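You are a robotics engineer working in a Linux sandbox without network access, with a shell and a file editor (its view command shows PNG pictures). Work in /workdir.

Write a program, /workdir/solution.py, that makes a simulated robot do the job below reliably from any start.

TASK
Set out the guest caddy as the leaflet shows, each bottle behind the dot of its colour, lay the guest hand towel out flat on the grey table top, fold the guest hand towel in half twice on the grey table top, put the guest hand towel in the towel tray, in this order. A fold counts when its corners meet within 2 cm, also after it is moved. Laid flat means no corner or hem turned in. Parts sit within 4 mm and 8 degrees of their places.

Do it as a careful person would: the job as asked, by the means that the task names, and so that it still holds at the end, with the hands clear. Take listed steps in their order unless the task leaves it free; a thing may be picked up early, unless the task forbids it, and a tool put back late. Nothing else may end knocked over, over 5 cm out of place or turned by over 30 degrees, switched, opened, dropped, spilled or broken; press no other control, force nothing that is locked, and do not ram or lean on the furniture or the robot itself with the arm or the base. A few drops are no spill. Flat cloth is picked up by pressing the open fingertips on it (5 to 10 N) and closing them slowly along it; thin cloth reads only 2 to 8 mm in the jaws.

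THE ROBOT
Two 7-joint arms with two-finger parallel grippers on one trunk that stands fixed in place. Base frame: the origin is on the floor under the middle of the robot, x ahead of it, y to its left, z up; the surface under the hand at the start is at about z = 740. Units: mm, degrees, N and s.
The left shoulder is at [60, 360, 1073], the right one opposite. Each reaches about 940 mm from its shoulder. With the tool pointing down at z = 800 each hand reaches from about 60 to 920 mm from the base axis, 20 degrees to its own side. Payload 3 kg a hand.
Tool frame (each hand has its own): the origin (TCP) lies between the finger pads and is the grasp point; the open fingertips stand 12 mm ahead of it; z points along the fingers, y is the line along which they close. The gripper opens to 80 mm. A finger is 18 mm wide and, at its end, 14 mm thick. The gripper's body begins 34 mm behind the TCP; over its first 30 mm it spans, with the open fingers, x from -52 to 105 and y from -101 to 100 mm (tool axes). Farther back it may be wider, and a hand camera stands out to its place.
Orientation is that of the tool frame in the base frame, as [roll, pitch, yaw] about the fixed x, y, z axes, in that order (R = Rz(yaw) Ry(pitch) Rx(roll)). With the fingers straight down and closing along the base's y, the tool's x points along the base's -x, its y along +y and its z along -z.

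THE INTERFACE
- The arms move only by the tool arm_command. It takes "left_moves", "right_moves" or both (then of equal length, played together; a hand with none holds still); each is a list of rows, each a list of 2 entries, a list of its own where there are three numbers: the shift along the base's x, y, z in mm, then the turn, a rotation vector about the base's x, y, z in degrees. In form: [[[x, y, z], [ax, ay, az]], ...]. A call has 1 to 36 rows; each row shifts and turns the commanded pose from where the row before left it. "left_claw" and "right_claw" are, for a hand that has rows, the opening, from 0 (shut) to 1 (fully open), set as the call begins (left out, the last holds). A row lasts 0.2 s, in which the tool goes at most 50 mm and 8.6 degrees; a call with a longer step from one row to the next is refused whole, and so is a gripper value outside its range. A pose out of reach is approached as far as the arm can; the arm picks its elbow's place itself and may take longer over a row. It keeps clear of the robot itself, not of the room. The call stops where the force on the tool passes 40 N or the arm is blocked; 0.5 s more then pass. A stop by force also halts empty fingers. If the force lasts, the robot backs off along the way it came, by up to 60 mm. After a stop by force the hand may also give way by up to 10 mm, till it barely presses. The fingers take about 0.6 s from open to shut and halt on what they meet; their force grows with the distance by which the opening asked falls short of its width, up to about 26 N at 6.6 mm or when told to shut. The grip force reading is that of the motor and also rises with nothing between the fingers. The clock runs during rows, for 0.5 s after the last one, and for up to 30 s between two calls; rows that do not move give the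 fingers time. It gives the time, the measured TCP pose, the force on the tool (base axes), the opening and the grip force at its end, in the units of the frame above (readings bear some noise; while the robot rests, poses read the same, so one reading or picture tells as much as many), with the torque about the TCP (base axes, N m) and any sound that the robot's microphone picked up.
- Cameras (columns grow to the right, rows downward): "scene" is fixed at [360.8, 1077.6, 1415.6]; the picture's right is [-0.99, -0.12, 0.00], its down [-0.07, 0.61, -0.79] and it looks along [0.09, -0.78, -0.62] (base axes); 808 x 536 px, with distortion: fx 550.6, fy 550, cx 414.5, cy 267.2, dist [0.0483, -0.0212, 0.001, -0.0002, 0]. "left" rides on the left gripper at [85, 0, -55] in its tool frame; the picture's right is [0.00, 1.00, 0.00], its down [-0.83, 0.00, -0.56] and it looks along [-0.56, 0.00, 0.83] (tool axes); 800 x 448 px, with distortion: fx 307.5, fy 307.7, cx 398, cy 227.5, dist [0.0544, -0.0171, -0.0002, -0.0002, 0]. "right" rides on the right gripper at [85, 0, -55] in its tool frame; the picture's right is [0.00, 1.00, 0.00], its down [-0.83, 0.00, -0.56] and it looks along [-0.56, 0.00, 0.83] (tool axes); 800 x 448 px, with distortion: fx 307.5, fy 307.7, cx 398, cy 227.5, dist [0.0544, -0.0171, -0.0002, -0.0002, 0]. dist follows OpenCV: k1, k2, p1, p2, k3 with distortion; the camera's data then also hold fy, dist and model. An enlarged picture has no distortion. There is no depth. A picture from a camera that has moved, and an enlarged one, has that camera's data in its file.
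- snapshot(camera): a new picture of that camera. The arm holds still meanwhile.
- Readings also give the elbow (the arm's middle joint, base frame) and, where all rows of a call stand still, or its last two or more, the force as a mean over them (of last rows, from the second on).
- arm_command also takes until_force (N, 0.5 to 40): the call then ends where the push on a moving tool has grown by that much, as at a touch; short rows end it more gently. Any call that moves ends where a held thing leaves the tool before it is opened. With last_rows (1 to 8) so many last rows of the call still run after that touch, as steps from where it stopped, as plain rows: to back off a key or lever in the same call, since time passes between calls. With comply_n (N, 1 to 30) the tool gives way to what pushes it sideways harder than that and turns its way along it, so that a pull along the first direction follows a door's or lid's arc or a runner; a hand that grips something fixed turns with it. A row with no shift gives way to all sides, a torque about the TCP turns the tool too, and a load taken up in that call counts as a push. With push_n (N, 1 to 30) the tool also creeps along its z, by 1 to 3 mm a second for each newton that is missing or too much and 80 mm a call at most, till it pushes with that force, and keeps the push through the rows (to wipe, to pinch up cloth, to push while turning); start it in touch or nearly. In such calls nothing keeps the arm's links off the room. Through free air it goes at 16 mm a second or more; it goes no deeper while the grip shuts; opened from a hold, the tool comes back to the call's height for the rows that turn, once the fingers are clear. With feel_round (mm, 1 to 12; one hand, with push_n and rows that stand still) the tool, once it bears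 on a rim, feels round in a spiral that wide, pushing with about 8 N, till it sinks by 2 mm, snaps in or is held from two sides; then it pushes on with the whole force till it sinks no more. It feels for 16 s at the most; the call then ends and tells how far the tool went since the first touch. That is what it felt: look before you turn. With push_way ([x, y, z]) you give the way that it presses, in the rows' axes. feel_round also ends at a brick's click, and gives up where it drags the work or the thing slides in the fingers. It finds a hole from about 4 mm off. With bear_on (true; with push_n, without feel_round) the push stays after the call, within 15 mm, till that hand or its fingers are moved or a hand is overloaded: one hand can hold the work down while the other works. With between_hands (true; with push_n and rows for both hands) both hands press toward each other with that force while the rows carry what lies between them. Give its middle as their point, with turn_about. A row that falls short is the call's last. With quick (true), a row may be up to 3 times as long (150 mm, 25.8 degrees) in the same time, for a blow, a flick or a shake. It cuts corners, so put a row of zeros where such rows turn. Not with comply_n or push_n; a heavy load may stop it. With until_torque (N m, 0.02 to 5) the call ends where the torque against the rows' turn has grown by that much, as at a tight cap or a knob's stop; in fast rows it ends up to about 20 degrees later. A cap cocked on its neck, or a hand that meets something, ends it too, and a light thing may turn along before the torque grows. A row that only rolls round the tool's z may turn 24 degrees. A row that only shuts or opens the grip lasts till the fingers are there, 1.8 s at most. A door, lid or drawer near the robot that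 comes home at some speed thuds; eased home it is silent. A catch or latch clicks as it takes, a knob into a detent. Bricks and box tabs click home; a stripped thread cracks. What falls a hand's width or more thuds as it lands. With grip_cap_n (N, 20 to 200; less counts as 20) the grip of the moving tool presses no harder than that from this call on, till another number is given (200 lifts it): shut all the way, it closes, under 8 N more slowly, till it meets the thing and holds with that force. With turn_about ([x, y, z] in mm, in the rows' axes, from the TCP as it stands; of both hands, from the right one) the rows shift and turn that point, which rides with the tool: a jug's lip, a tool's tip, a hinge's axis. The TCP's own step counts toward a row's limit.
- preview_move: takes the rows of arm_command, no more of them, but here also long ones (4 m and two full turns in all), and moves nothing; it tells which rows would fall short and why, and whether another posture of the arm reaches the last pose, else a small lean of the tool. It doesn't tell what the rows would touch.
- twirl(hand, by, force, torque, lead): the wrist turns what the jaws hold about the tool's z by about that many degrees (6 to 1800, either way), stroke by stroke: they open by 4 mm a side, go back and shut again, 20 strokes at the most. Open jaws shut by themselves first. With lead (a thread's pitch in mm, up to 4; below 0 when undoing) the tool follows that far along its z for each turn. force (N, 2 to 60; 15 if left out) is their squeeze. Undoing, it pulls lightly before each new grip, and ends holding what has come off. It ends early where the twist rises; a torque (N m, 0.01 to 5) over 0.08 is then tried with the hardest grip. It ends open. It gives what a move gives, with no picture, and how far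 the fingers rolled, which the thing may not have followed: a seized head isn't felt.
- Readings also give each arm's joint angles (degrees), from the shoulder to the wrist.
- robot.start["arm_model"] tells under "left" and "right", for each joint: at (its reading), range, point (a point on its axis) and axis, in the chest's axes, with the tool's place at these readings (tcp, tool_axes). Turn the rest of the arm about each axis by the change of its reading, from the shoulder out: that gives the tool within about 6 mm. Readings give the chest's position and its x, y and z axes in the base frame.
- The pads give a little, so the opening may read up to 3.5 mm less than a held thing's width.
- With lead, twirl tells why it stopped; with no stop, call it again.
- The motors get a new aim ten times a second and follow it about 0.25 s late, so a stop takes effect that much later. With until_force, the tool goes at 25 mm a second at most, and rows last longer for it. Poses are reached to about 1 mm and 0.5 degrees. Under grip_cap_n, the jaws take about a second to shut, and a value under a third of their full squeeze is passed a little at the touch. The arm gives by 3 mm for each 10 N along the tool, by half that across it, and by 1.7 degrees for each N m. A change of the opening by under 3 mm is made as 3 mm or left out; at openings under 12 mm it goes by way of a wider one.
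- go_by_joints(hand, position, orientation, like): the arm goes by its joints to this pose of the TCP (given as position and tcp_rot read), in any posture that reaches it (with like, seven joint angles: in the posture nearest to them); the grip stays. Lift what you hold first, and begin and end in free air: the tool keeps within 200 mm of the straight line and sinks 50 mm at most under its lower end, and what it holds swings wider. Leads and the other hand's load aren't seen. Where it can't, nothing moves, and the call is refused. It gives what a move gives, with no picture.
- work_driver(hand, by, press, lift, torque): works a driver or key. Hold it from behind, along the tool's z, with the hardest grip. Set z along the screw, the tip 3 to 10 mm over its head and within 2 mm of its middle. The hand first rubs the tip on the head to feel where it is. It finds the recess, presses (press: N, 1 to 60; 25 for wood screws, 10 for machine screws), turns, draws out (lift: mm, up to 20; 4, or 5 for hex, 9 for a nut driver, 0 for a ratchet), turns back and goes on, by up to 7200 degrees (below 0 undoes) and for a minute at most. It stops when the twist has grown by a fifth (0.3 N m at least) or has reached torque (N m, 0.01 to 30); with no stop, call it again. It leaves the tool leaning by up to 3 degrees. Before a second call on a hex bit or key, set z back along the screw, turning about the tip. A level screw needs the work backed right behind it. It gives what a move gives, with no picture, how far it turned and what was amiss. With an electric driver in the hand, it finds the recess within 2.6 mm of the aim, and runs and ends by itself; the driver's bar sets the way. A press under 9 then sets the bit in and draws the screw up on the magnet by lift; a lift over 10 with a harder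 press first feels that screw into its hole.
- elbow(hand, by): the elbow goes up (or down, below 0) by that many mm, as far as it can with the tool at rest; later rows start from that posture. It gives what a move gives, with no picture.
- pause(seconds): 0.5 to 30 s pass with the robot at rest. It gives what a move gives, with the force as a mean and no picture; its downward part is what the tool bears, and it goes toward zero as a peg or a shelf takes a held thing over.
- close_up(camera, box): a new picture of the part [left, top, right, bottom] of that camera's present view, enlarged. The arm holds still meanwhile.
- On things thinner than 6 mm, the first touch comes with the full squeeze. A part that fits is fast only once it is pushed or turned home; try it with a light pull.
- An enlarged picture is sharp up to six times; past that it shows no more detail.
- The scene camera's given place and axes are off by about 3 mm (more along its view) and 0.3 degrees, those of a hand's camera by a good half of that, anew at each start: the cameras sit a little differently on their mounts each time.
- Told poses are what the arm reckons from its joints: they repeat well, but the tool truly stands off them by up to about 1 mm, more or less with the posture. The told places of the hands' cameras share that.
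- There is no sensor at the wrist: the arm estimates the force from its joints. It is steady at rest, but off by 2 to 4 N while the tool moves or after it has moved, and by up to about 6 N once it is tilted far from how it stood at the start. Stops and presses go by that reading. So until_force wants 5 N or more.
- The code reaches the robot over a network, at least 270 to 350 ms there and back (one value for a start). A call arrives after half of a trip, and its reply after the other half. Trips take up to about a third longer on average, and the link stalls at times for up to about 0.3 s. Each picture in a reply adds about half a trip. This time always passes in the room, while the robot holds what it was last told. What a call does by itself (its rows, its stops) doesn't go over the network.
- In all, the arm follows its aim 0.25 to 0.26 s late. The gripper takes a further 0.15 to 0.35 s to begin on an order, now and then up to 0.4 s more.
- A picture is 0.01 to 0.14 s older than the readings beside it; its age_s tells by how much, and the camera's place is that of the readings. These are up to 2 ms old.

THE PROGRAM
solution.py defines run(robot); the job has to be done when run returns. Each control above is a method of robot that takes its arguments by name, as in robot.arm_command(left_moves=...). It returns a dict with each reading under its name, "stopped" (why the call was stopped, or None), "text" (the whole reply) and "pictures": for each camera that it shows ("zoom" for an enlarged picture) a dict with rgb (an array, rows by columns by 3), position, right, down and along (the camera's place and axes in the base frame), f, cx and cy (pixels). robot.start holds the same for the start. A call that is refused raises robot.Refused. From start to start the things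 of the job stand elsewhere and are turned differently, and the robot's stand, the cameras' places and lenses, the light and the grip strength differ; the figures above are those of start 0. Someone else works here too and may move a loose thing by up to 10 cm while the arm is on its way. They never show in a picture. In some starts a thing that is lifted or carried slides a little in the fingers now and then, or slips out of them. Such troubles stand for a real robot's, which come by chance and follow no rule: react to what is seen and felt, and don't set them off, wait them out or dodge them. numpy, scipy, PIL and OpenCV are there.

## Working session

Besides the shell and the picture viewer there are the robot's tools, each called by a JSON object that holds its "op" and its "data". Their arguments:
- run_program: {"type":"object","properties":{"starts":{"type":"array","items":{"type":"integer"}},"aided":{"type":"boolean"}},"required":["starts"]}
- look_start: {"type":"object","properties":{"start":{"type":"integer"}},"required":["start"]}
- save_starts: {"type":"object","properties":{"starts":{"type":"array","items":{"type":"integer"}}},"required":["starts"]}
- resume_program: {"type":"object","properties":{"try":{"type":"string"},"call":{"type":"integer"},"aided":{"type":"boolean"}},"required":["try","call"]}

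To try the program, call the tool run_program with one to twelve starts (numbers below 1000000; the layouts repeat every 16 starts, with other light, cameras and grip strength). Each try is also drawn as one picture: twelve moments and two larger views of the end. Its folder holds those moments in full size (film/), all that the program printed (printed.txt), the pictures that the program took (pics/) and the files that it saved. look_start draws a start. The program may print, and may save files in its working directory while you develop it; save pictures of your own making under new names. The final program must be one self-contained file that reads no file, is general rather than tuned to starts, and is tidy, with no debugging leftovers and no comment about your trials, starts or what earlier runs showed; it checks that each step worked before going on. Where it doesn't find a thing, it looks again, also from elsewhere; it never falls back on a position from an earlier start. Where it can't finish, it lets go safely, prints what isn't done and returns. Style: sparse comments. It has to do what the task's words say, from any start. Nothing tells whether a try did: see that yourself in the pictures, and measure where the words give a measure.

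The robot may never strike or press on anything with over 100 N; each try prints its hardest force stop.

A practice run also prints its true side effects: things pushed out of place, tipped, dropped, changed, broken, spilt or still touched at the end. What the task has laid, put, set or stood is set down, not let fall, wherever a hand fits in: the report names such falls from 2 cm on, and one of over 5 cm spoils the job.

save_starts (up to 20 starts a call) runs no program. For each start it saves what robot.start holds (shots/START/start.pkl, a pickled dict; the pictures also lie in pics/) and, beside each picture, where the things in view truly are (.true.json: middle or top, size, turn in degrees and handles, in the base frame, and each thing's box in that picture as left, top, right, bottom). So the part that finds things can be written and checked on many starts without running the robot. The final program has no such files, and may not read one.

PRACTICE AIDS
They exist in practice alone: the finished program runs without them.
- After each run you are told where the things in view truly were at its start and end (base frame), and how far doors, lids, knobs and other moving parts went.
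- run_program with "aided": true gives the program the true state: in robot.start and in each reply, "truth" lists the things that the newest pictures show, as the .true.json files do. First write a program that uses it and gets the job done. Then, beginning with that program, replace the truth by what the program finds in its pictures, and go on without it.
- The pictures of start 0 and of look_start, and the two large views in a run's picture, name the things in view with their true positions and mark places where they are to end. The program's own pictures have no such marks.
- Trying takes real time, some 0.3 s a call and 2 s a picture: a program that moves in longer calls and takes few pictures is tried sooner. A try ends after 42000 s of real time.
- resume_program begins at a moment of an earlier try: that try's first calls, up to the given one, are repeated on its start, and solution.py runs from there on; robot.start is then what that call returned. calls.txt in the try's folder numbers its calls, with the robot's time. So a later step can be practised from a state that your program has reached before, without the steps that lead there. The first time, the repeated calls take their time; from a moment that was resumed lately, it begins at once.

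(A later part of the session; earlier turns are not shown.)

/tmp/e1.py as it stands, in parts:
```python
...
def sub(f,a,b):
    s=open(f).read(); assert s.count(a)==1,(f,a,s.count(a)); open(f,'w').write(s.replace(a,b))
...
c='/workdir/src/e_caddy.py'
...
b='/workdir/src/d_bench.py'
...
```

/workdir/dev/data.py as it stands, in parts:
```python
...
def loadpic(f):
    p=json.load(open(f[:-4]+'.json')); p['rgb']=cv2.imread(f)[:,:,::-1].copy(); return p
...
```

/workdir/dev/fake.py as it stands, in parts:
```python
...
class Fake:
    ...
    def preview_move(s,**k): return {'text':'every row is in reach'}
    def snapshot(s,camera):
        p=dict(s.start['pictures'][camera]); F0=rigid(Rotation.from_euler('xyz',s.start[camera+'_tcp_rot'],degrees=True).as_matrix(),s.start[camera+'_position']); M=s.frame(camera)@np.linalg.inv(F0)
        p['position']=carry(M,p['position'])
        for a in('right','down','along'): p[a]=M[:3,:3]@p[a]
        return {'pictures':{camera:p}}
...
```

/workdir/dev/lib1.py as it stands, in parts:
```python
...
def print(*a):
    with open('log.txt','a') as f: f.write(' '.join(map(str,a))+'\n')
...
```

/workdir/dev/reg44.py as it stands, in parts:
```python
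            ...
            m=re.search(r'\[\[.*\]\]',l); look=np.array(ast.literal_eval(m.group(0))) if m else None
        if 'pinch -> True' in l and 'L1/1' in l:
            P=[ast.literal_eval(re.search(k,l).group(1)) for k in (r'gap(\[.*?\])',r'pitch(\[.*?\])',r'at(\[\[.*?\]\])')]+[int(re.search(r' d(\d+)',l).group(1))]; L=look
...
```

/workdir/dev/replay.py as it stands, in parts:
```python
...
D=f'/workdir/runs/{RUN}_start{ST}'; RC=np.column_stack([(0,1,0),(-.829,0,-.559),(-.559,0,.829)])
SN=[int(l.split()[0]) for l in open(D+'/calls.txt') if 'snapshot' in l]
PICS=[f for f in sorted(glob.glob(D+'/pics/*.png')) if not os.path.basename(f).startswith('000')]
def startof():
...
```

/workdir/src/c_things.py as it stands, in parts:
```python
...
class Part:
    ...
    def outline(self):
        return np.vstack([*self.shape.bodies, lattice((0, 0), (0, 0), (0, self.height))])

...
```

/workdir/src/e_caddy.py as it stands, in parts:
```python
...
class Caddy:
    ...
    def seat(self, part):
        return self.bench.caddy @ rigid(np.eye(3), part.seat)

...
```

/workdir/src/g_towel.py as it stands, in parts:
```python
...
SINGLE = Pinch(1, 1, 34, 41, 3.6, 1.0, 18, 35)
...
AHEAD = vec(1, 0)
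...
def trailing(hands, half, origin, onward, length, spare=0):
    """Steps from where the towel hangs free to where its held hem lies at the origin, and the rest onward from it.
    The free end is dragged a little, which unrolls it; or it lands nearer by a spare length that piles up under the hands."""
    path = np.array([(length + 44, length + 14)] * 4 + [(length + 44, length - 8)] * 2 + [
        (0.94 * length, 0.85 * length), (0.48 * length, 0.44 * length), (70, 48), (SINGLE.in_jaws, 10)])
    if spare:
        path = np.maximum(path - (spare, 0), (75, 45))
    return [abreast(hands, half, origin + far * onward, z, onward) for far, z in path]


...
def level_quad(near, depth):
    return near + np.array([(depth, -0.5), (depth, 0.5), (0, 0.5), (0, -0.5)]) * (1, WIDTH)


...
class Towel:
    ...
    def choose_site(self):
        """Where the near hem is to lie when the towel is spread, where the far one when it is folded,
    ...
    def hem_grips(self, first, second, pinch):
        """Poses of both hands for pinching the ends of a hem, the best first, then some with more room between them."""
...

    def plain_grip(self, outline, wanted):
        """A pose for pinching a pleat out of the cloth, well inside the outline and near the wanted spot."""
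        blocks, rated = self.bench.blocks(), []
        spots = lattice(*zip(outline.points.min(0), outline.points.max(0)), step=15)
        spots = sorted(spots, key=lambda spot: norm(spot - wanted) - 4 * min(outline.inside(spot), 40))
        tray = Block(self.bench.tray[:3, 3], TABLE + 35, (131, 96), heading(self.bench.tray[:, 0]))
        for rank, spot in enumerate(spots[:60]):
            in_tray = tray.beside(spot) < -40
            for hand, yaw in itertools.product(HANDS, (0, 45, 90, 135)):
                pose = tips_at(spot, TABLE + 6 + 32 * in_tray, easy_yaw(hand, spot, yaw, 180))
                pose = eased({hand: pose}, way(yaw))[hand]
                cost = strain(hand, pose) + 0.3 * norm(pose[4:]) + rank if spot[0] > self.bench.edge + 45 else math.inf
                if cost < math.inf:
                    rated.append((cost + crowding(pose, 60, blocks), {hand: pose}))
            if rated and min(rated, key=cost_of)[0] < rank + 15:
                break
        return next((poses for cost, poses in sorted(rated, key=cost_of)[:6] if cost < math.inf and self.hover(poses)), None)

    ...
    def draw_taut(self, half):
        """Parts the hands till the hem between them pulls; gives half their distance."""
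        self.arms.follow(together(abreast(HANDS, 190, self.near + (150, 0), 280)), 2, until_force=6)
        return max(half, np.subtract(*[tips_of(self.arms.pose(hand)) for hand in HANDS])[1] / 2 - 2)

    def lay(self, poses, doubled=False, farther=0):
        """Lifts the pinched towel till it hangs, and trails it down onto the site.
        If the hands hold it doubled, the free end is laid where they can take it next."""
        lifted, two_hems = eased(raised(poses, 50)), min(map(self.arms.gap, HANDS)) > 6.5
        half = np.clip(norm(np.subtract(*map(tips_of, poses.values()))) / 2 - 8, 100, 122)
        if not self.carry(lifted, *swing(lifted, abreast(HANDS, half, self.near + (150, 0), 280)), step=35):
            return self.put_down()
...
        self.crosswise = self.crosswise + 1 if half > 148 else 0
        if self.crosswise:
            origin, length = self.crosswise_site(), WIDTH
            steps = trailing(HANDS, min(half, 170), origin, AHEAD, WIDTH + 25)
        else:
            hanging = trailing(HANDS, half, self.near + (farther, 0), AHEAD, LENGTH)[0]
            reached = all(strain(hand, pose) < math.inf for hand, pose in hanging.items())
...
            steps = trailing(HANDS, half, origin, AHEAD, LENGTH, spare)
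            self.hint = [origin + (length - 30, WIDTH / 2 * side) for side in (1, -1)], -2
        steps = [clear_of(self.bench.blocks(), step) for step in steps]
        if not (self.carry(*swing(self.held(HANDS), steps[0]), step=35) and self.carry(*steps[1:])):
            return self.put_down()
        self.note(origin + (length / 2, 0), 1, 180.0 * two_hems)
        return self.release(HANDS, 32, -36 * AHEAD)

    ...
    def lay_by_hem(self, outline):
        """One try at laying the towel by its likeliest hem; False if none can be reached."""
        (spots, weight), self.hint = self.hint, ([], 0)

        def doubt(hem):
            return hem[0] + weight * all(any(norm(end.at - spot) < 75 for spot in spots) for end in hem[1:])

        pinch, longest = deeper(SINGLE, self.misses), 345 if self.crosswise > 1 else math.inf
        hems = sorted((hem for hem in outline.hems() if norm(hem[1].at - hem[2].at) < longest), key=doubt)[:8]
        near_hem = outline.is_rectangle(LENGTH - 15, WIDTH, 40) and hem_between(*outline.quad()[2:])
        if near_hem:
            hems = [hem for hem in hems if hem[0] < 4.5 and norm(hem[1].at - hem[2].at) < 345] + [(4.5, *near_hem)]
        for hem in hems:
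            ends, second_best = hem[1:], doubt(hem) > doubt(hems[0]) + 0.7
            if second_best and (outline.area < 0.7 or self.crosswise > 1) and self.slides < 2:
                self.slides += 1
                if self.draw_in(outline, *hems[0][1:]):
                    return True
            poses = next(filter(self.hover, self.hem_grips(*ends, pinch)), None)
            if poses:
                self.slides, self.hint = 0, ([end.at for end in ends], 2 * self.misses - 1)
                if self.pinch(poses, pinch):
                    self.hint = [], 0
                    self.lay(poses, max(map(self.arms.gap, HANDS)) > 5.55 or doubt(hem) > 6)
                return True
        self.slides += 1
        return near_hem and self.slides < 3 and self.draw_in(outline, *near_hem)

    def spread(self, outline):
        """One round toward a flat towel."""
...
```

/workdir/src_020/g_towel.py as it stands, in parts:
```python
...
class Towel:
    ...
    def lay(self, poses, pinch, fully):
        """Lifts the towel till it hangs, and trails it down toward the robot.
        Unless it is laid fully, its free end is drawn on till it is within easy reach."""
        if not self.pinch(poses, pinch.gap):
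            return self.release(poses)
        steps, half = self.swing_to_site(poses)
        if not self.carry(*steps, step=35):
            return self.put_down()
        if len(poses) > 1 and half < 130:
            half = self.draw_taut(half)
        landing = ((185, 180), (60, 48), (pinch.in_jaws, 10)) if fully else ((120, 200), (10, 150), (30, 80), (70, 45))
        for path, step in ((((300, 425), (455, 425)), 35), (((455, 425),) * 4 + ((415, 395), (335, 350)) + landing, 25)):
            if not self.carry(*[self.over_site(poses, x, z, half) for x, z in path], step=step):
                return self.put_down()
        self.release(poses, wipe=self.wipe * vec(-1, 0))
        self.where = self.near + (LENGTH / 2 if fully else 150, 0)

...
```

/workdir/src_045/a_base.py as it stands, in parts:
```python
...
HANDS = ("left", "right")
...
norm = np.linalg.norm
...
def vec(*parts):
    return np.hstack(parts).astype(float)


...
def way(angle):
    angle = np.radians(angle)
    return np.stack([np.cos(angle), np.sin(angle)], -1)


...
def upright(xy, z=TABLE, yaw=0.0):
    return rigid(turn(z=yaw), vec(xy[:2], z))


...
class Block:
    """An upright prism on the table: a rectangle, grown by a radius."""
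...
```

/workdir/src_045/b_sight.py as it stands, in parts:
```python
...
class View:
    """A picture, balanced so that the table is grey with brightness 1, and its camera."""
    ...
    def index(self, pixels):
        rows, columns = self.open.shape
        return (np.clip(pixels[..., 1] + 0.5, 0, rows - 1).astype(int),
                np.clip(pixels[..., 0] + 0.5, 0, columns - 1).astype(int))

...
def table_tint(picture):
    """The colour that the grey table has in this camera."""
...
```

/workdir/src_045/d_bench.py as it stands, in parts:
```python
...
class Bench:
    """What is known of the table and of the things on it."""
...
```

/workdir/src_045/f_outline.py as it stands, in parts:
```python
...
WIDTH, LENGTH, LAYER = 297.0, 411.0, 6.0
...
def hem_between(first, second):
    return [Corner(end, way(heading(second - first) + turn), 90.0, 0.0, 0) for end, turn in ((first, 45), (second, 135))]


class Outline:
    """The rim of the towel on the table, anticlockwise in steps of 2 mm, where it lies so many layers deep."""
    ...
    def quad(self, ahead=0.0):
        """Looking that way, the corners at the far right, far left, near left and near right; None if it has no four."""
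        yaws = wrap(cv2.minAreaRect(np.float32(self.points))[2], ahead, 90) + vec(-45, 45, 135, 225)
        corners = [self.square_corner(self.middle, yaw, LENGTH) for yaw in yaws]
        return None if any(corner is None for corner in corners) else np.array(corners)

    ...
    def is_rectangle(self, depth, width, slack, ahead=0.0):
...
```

```bash
cd /workdir; for s in 297 291 302; do echo == $s; grep -E "look a|hems|lay s|pinch ->|taut|shake|drag|SHORT|put_down|before rel|left the tool|pleat" runs/046_start$s/log.txt | sed -E 's/ \[\(\[.*\)\]//; s/, /,/g' | cut -c1-170 | { if [ $s = 302 ]; then tail -22; elif [ $s = 291 ]; then sed -n 7,26p; else head -38; fi; }; done
```

```text
== 297
10 22.2 look a0.31 [195,178,201,238] [[577,-67,743],[646,13,743],[619,90,743],[368,39,750]] 0.31 810.0
   hems 23:4.4 23:6.4 3-:6.5 -2:6.8
20 46.6 pinch -> True  L1/1 d34 gap[6.5,4.7] pitch[0,24] at[[593,83],[384,38]] 
   lay short
22 55.8 draw_taut 100.00 -> 126.30   
25 65.1 before release [[683,-119,743],[674,175,743],[436,174,787],[438,-109,796]] 0.69 800.0
30 79.0 look a0.67 [278,295,276,303] [[683,-119,743],[674,175,743],[425,174,759],[433,-118,768]] 0.69 768.0
   hems --:2.9 -0:4.5 1-:4.5 01:4.5
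  STOP 37 97.9 stopped in row 3 (left hand): the held thing left the tool; the commanded pose is now the measured one
40 103.7 pinch -> True  L1/1 d34 gap[7.2,4.3] pitch[0,0] at[[412,159],[415,-107]] 
   lay short
42 109.8 draw_taut 122.00 -> 133.03   
45 119.0 before release [[541,-117,743],[528,177,743],[450,174,782],[524,-87,749]] 0.39 796.0
50 133.6 look a0.38 [158,295,157,302] [[541,-117,743],[529,177,743],[522,155,752],[524,-87,749]] 0.39 774.0
   hems --:3.2 01:3.4 02:5.6 --:5.7
  STOP 57 151.9 stopped in row 3 (right hand): the held thing left the tool; the commanded pose is now the measured one
60 157.2 pinch -> True  L1/1 d34 gap[4.3,5.0] pitch[0,0] at[[386,160],[393,-103]] 
   lay sure
62 163.7 draw_taut 122.00 -> 134.86   
65 174.7 before release [[528,-123,743],[527,172,743],[614,184,748],[622,-112,744]] 0.57 770.0
70 194.1 look a0.60 [255,297,249,297] [[502,-123,743],[505,173,743],[594,182,748],[598,-113,744]] 0.6 759.0
   hems --:3.4 32:3.5 -3:5.1 --:5.8
79 213.9 pinch -> True  L1/1 d34 gap[7.2,5.0] pitch[0,0] at[[360,160],[357,-97]] 
   lay short
81 221.0 draw_taut 120.71 -> 132.74   
84 230.1 before release [[396,-124,746],[397,173,743],[494,177,747],[499,-116,743]] 0.27 801.0
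89 243.2 look a0.27 [105,315,104,315] [[396,-124,746],[397,173,743],[494,177,748],[499,-116,743]] 0.27 777.0
   hems 32:4.0 10:5.3 -2:6.1 3-:6.2
98 264.9 pinch -> True  L1/1 d34 gap[8.3,6.8] pitch[0,0] at[[485,-107],[482,164]] 
   lay short
101 273.2 draw_taut 122.00 -> 136.51   
104 282.2 before release [[442,-158,743],[439,111,742],[438,172,743],[443,-122,742]] 0.22 801.0
109 296.0 look a0.27 [85,317,110,316] [[443,-157,743],[440,111,742],[438,172,743],[443,-121,742]] 0.27 785.0
   hems --:6.1 --:6.4 --:6.5 -0:7.3
118 317.2 pinch -> True  L1/1 d34 gap[6.8,5.8] pitch[0,6] at[[486,-85],[472,156]] 
   lay short
121 324.1 draw_taut 112.20 -> 121.43   
124 333.3 before release [[493,-147,743],[523,147,743],[456,169,751],[457,-124,749]] 0.38 803.0
== 291
33 84.2 look a0.95 [399,303,397,298] [[752,362,743],[750,68,743],[372,73,750],[376,363,753]] 0.97 755.0
   hems 32:3.6 --:4.2 2-:5.7 2-:5.8
42 105.5 pinch -> True  L1/1 d34 gap[3.5,8.8] pitch[0,0] at[[384,347],[381,89]] 
   lay short
44 111.8 draw_taut 121.14 -> 133.52   
47 120.7 before release [[684,365,743],[674,71,743],[447,67,799],[446,368,800]] 0.72 800.0
52 136.3 look a0.72 [292,303,298,306] [[684,365,743],[674,71,743],[444,71,772],[436,360,777]] 0.72 777.0
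   hems --:3.9 --:4.0 --:4.0 --:4.2
  STOP 59 156.3 stopped in row 3 (left hand): the held thing left the tool; the commanded pose is now the measured one
62 162.1 pinch -> True  L1/1 d34 gap[5.7,4.4] pitch[24,-24] at[[413,83],[666,78]] 
   lay short
64 169.1 draw_taut 118.53 -> 126.77   
67 178.2 before release [[581,71,743],[439,66,775],[464,271,802],[576,280,752]] 0.48 802.0
72 193.5 look a0.48 [189,313,183,320] [[581,71,743],[501,61,750],[537,290,757],[576,280,752]] 0.48 780.0
   hems 0-:5.1 0-:6.2 --:6.5 --:6.5
83 219.7 pinch -> False  L2/1 d48 gap[0.0,13.9] pitch[0,0] at[[559,95],[551,352]] 
86 229.7 look a0.46 [183,312,174,311] [[566,77,743],[491,62,749],[521,295,757],[560,289,750]] 0.47 773.0
   hems 0-:4.0 --:5.6 0-:5.9 --:6.1
95 250.4 pinch -> True  L1/1 d38 gap[5.1,13.0] pitch[0,0] at[[546,93],[525,365]] 
   lay short
== 302
   hems 32:2.9 10:3.1 03:4.1 21:5.3
105 280.6 pinch -> True  L1/1 d34 gap[9.0,3.3] pitch[0,0] at[[390,354],[400,97]] 
   lay short
107 286.9 draw_taut 120.95 -> 133.92   
110 296.2 before release [[664,386,744],[680,91,743],[444,79,800],[440,374,793]] 0.68 803.0
115 311.6 look a0.68 [280,297,274,307] [[664,386,744],[680,91,743],[432,81,755],[431,374,758]] 0.68 762.0
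   hems 10:3.0 -1:3.8 --:3.9 0-:4.8
121 327.4 pleat -> True  [4.8] [[606,235,756,0,0,0]] 
125 335.8 drag -> True   
127 338.5 look a0.54 [276,197,272,302] [[643,181,745],[585,17,743],[347,79,755],[468,340,756]] 0.55 776.0
   hems --:3.0 0-:3.8 -1:4.6 --:5.4
139 368.0 pinch -> False  L1/1 d34 gap[11.7,0.0] pitch[0,6] at[[436,337],[332,94]] 
142 379.0 look a0.55 [270,210,264,297] [[658,187,743],[591,6,743],[361,73,755],[487,332,755]] 0.55 776.0
   hems --:3.7 -1:4.6 0-:5.1 --:6.2
154 407.9 pinch -> False  L1/1 d38 gap[5.7,0.0] pitch[0,6] at[[454,328],[350,92]] 
157 418.7 look a0.54 [268,216,255,295] [[673,188,743],[606,-2,743],[379,65,755],[507,323,754]] 0.55 777.0
   hems --:3.9 -1:5.2 0-:6.1 --:6.2
166 441.6 pinch -> True  L1/1 d42 gap[7.2,3.6] pitch[0,6] at[[476,316],[368,85]] 
   lay short
169 451.8 draw_taut 118.87 -> 161.13   
  STOP 171 458.4 stopped in row 14 (right hand): the held thing left the tool; the commanded pose is now the measured one
177 478.0 put_down -> False   
```

```bash
cd /workdir; python - <<'E'
exec(open('/tmp/e1.py').read().split("g='/workdir")[0])
g='/workdir/src/g_towel.py'
sub(g,'''    The free end is dragged a little, which unrolls it; or it lands nearer by a spare length that piles up under the hands."""
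    path = np.array([(length + 44, length + 14)] * 4 + [(length + 44, length - 8)] * 2 + [
        (0.94 * length, 0.85 * length), (0.48 * length, 0.44 * length), (70, 48), (SINGLE.in_jaws, 10)])
''','''    The free end must be moving when it lands, or it rolls under. A spare length piles up under the hands."""
    path = np.array([(length + 44, length + 7)] * 6 + [(0.9 * length, 0.85 * length), (0.47 * length, 0.44 * length),
                                                        (65, 48), (SINGLE.in_jaws, 10)])
''')
sub(g,'''        half, spare = self.draw_taut(half), 140 * doubled
''','''        half = self.draw_taut(half)
''')
sub(g,'''            origin, length = self.near + (farther * reached, 0), LENGTH - 0.7 * spare
            steps = trailing(HANDS, half, origin, AHEAD, LENGTH, spare)
            self.hint = [origin + (length - 30, WIDTH / 2 * side) for side in (1, -1)], -2
''','''            origin, length = self.near + (farther * reached, 0), self.short_length() if doubled else LENGTH
            steps = trailing(HANDS, half, origin, AHEAD, LENGTH + (0, -10, 10)[self.relays % 3], LENGTH - length)
            self.hint = level_quad(origin, length - 20)[:2], -2
''')
sub(g,'''    def plain_grip(self''','''    def short_length(self):
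        """How far beyond the near end of the site a hem may lie for both hands to take it."""
        return next((length for length in (310, 270, 230)
                     if self.hem_grips(*hem_between(*level_quad(self.near, length + 10)[:2]), SINGLE)), 230)

    def plain_grip(self''')
sub(g,'''        near_hem = outline.is_rectangle(LENGTH - 15, WIDTH, 40) and hem_between(*outline.quad()[2:])
        if near_hem:
            hems = [hem for hem in hems if hem[0] < 4.5 and norm(hem[1].at - hem[2].at) < 345] + [(4.5, *near_hem)]
''','''        almost_flat = outline.is_rectangle(LENGTH - 15, WIDTH, 40)
        if almost_flat:
            far_hem, near_hem = (hem_between(*ends) for ends in outline.quad().reshape(2, 2, 2))
            hems = [hem for hem in hems if hem[0] < 4.5 and norm(hem[1].at - hem[2].at) < 345] + [(4.5, *near_hem), (4.5, *far_hem)]
''')
sub(g,'''                    self.lay(poses, max(map(self.arms.gap, HANDS)) > 5.55 or doubt(hem) > 6)
''','''                    thickness = (min if almost_flat and self.relays < 3 else max)(map(self.arms.gap, HANDS))
                    self.lay(poses, thickness > 5.55 or doubt(hem) > 6)
''')
sub(g,"return near_hem and self.slides","return almost_flat and self.slides")
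E
sed -n '/def lay_by_hem/,/def spread/p' src/g_towel.py; cat > /tmp/sl.py <<'E'
import sys,os
os.chdir('/workdir/dev')
exec(open('/workdir/dev/fake.py').read().split("if __name__")[0])
import time
for n in range(16):
    R=Fake(n); b=Bench(R); T=R.T; b.caddy=upright(T['guest caddy']['centre']); b.edge=T['grey table top']['top'][0]-350
    t=T.get('caddy leaflet'); b.leaflet=t and upright(vec(t['centre'][:2])-96.5*way(t['yaw']+90),740,t['yaw']+90)
    t=T['towel tray']; b.tray=upright(t['centre'],740,t['yaw']+90); R.parts=b.parts; c=Caddy(b)
    for p,y in zip(b.parts,(98,54,10)): p.seat=vec(36.5,y,8)
    for p in b.parts: p.frame=c.seat(p); p.home=True
    t=T['toothbrush rest']; b.rest=[Block(t['centre'],758,(40,16),t['yaw'])]
    W=Towel(b); W.choose_site(); t0=time.time()
    print(n,b.edge,W.near,W.far,W.short_length(),[bool(W.hem_grips(*hem_between(*level_quad(W.near,L)[:2]),SINGLE)) for L in (240,280,320,411)],[bool(W.hem_grips(*hem_between(*level_quad(W.near+(d,0),0)[2:]),SINGLE)) for d in (-15,0,10)],round(time.time()-t0,1))
E
python /tmp/sl.py
```

```text
    def lay_by_hem(self, outline):
        """One try at laying the towel by its likeliest hem; False if none can be reached."""
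        (spots, weight), self.hint = self.hint, ([], 0)

        def doubt(hem):
            return hem[0] + weight * all(any(norm(end.at - spot) < 75 for spot in spots) for end in hem[1:])

        pinch, longest = deeper(SINGLE, self.misses), 345 if self.crosswise > 1 else math.inf
        hems = sorted((hem for hem in outline.hems() if norm(hem[1].at - hem[2].at) < longest), key=doubt)[:8]
        almost_flat = outline.is_rectangle(LENGTH - 15, WIDTH, 40)
        if almost_flat:
            far_hem, near_hem = (hem_between(*ends) for ends in outline.quad().reshape(2, 2, 2))
            hems = [hem for hem in hems if hem[0] < 4.5 and norm(hem[1].at - hem[2].at) < 345] + [(4.5, *near_hem), (4.5, *far_hem)]
        for hem in hems:
            ends, second_best = hem[1:], doubt(hem) > doubt(hems[0]) + 0.7
            if second_best and (outline.area < 0.7 or self.crosswise > 1) and self.slides < 2:
                self.slides += 1
                if self.draw_in(outline, *hems[0][1:]):
                    return True
            poses = next(filter(self.hover, self.hem_grips(*ends, pinch)), None)
            if poses:
                self.slides, self.hint = 0, ([end.at for end in ends], 2 * self.misses - 1)
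                if self.pinch(poses, pinch):
                    self.hint = [], 0
                    thickness = (min if almost_flat and self.relays < 3 else max)(map(self.arms.gap, HANDS))
                    self.lay(poses, thickness > 5.55 or doubt(hem) > 6)
                return True
        self.slides += 1
        return almost_flat and self.slides < 3 and self.draw_in(outline, *near_hem)

    def spread(self, outline):
0 288.0 [364. 286.] [564. 246.] 310 [True, True, True, False] [True, True, True] 0.3
1 388.0 [424.  14.] [624.  14.] 310 [True, True, True, False] [True, True, True] 0.4
2 338.0 [374. -10.] [574. -10.] 310 [True, True, True, True] [True, True, True] 0.4
3 288.0 [404. 218.] [604. 178.] 270 [True, True, False, False] [True, True, True] 0.3
4 388.0 [424.  46.] [624.  46.] 310 [True, True, True, False] [True, True, True] 0.4
5 388.0 [ 400. -226.] [ 600. -226.] 270 [True, True, False, False] [True, True, True] 0.4
6 388.0 [416.  22.] [616. -18.] 310 [True, True, True, False] [True, True, True] 0.4
7 338.0 [358.  58.] [558.  58.] 310 [True, True, True, False] [True, True, True] 0.3
8 338.0 [350.  16.] [550.  16.] 270 [True, True, False, False] [True, True, True] 0.5
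9 338.0 [366.  38.] [566.  38.] 310 [True, True, True, False] [True, True, True] 0.4
10 388.0 [424.  -2.] [624.  -2.] 310 [True, True, True, False] [True, True, True] 0.3
11 338.0 [382. -44.] [582. -44.] 310 [True, True, True, True] [True, True, True] 0.4
12 288.0 [364. 178.] [564. 138.] 270 [True, True, False, False] [True, True, True] 0.4
13 188.0 [216.  34.] [456.  74.] 310 [True, True, True, False] [True, True, True] 0.3
14 238.0 [370. 236.] [570. 196.] 270 [True, True, False, False] [True, True, True] 0.3
15 338.0 [366.  40.] [566.  40.] 310 [True, True, True, False] [True, True, True] 0.4
```

```bash
cd /workdir; sed -i 's/if second_best and (outline.area < 0.7 or/if second_best and (outline.area < 0.75 or/' src/g_towel.py; cd dev; timeout 550 python faketowel.py w0.py,w8.py,y2.py,y1t.py 1 -v 2>&1 | grep -E "CRASH|Error|Trace|DONE|GIVEUP|lay s" | cut -c1-200; cat > /tmp/af.py <<'E'
import sys,os
os.chdir('/workdir/dev')
exec(open('/workdir/dev/fake.py').read().split("if __name__")[0])
n=1; R=Fake(n); b=Bench(R); T=R.T; b.caddy=upright(T['guest caddy']['centre']); b.edge=388; R.parts=[]; R.cur=None
t=T['towel tray']; b.tray=upright(t['centre'],740,t['yaw']+90); W=Towel(b); W.choose_site()
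D='/workdir/runs/045_start273'
SN=[int(l.split()[0]) for l in open(D+'/calls.txt') if 'snapshot' in l]
P=[f for f in sorted(glob.glob(D+'/pics/*.png')) if not os.path.basename(f).startswith('000')]
W.pinch=lambda p,g:print('pinch',[np.round(x[:2]) for x in p.values()]) or True
W.draw_in=lambda *a:print('draw_in') or True
_l=W.lay; W.lay=lambda p,d=False,farther=0:print('lay',d) or _l(p,d)
W.holds=lambda h:True
for k in (234,494,534,474):
    pic=loadpic(P[SN.index(k)]); o=Outline(View(pic,table_tint(pic))); print(k,o.area,o.is_rectangle(LENGTH-15,WIDTH,40)); W.spread(o); print(W.relays,W.hint)
b.edge=460; pic=loadpic(P[SN.index(534)]); W.spread(Outline(View(pic,table_tint(pic))))
E
python /tmp/af.py
```

```text
   lay sure
   lay sure
169 0.0 DONE True
   lay sure
324 0.0 DONE True
GIVEUP enough
234 0.960023202802818 True
pinch [array([425., 135.]), array([ 435., -123.])]
lay True
1 ([], 0)
494 0.9667685238723068 True
pinch [array([432., 166.]), array([436., -93.])]
lay True
2 ([], 0)
534 0.9496516103196813 True
pinch [array([443., 159.]), array([442., -94.])]
lay True
3 ([], 0)
474 0.6418176909605288 False
pinch [array([ 674., -123.]), array([700., 136.])]
lay True
0 ([], 0)
draw_in
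```

```bash
cd /workdir; ls; wc -l src/*.py; cat dev/mk.sh; cat dev/w8.py | head -80
```

```text
__pycache__
dev
pics
runs
shots
solution.py
src
src_017
src_020
src_022
src_023
src_027
src_028
src_029
src_030
src_031
src_032
src_033
src_039
src_040
src_040b
src_041
src_042
src_043
src_044
src_045
start0
   321 src/a_base.py
   316 src/b_sight.py
   203 src/c_things.py
   145 src/d_bench.py
   454 src/e_caddy.py
   137 src/f_outline.py
   803 src/g_towel.py
    28 src/h_main.py
  2407 total
#!/bin/bash
cd /workdir; fs=""; for f in "$@"; do fs="$fs dev/$f.py"; done; cat src/*.py dev/dbg.py dev/c3.py $fs > solution.py; python -m py_compile solution.py && wc -l solution.py
def state(T):
    C=tw()[T.order]; X=way(T.hem_end); N=np.array([X,T.sideways*left_of(X)])
    return [I([*(N@(c-C[0])[:2]),c[2]-740]) for c in C[1:]],spreadof(C[:,:2])
_in=Towel.inspect
def inspect(T,o):
    r=_in(T,o); tray=T.in_tray(o.middle)
    if hasattr(T,'order'): log(SPY.n,SPY.t,'INSP','tray' if tray else 'table',r and I(r[2]@r[1]),*state(T),sides(o,T.hem_end),*(['low',I(r[2]@(r[0]+r[1]-LOW[0])),I(LOW[0]-tw()[T.order[0],:2])] if r and LOW[0] is not None else [])); LOW[0]=None
    return r
Towel.inspect=inspect
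_sq=Towel.square_up
LOW=[None]
def square_up(T,o,wanted,low=None):
    LOW[0]=low; r=_sq(T,o,wanted,low); log(SPY.n,SPY.t,'TRAY' if T.in_tray(o.middle) else 'ERR2',r<20,round(r,1) if r<99 else None,*state(T)); return r
Towel.square_up=square_up
_ff=Towel.first_fold
def first_fold(T,o):
    C=tw(); i=np.argsort(C[:,0]); B,A=(sorted(j,key=lambda k:-C[k,1]*T.sideways) for j in(i[:2],i[2:])); T.order=[A[0],B[0],B[1],A[1]]
    r=_ff(T,o); C=tw()[T.order]; f=vec(1,T.sideways,1)
    log(SPY.n,SPY.t,'ERR1',r,I((C[1]-C[0])*f),I((C[2]-C[3])*f)); return r
Towel.first_fold=first_fold
_lk=Towel.look
def look(T,layers=1):
    if SPY.t>LIMIT and SPY.truth: raise GiveUp('time')
    o=_lk(T,layers); twlog(f'look a{o.area:.2f} {sides(o,T.hem_end)}'); return o
Towel.look=look
_lay=Towel.lay
def lay(T,p,d=False,farther=0): log('   lay short' if d else '   lay sure'); return _lay(T,p,d,farther)
Towel.lay=lay
_pa=Towel.put_away
def put_away(T):
    try: return _pa(T)
    except GiveUp as e: log(SPY.n,SPY.t,'GIVEUP',e); return False
Towel.put_away=put_away
LIMIT=1450
def bt(s):
    if 'guest caddy' not in SPY.truth: return ''
    t,c=SPY.truth.get('guest toothbrush'),SPY.truth['guest caddy']; F=upright(c['centre'],TABLE,c['yaw']+90)
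    return t and f"true{(carry(np.linalg.inv(F),t['centre'])[:2]-(36.6,-98)).round()} z{t['foot_top_z'][0]} tilt{t['tilt']} yaw{I(wrap(t['yaw']-c['yaw']))} caddy{c['centre'][:2]} est{s.bench.caddy[:2,3]}"

_dj=do_job
def do_job(*a):
    try: _dj(*a); log(SPY.n,SPY.t,'DONE',a[1])
    except Exception:
        import traceback; log('CRASH',traceback.format_exc()[-500:]); raise
_run=run
@guarded
def run(robot):
    trace_towel(); trace(Caddy,'set_out',args=False); trace(Caddy,'put_in'); trace(Caddy,'look_over'); trace(Caddy,'plan',args=False); trace(Caddy,'see_brush_in_hole',lambda s,v:bt(s),False); trace(Towel,'crosswise_site')
    trace(Caddy,'is_home',lambda s,p,v:f'{tr(p.name)} seat{s.seat(p)[:2,3]}')
    _run(robot)
```

```bash
cd /workdir; cp -r src src_046; dev/mk.sh w0 w8
```

```text
2589 solution.py
```

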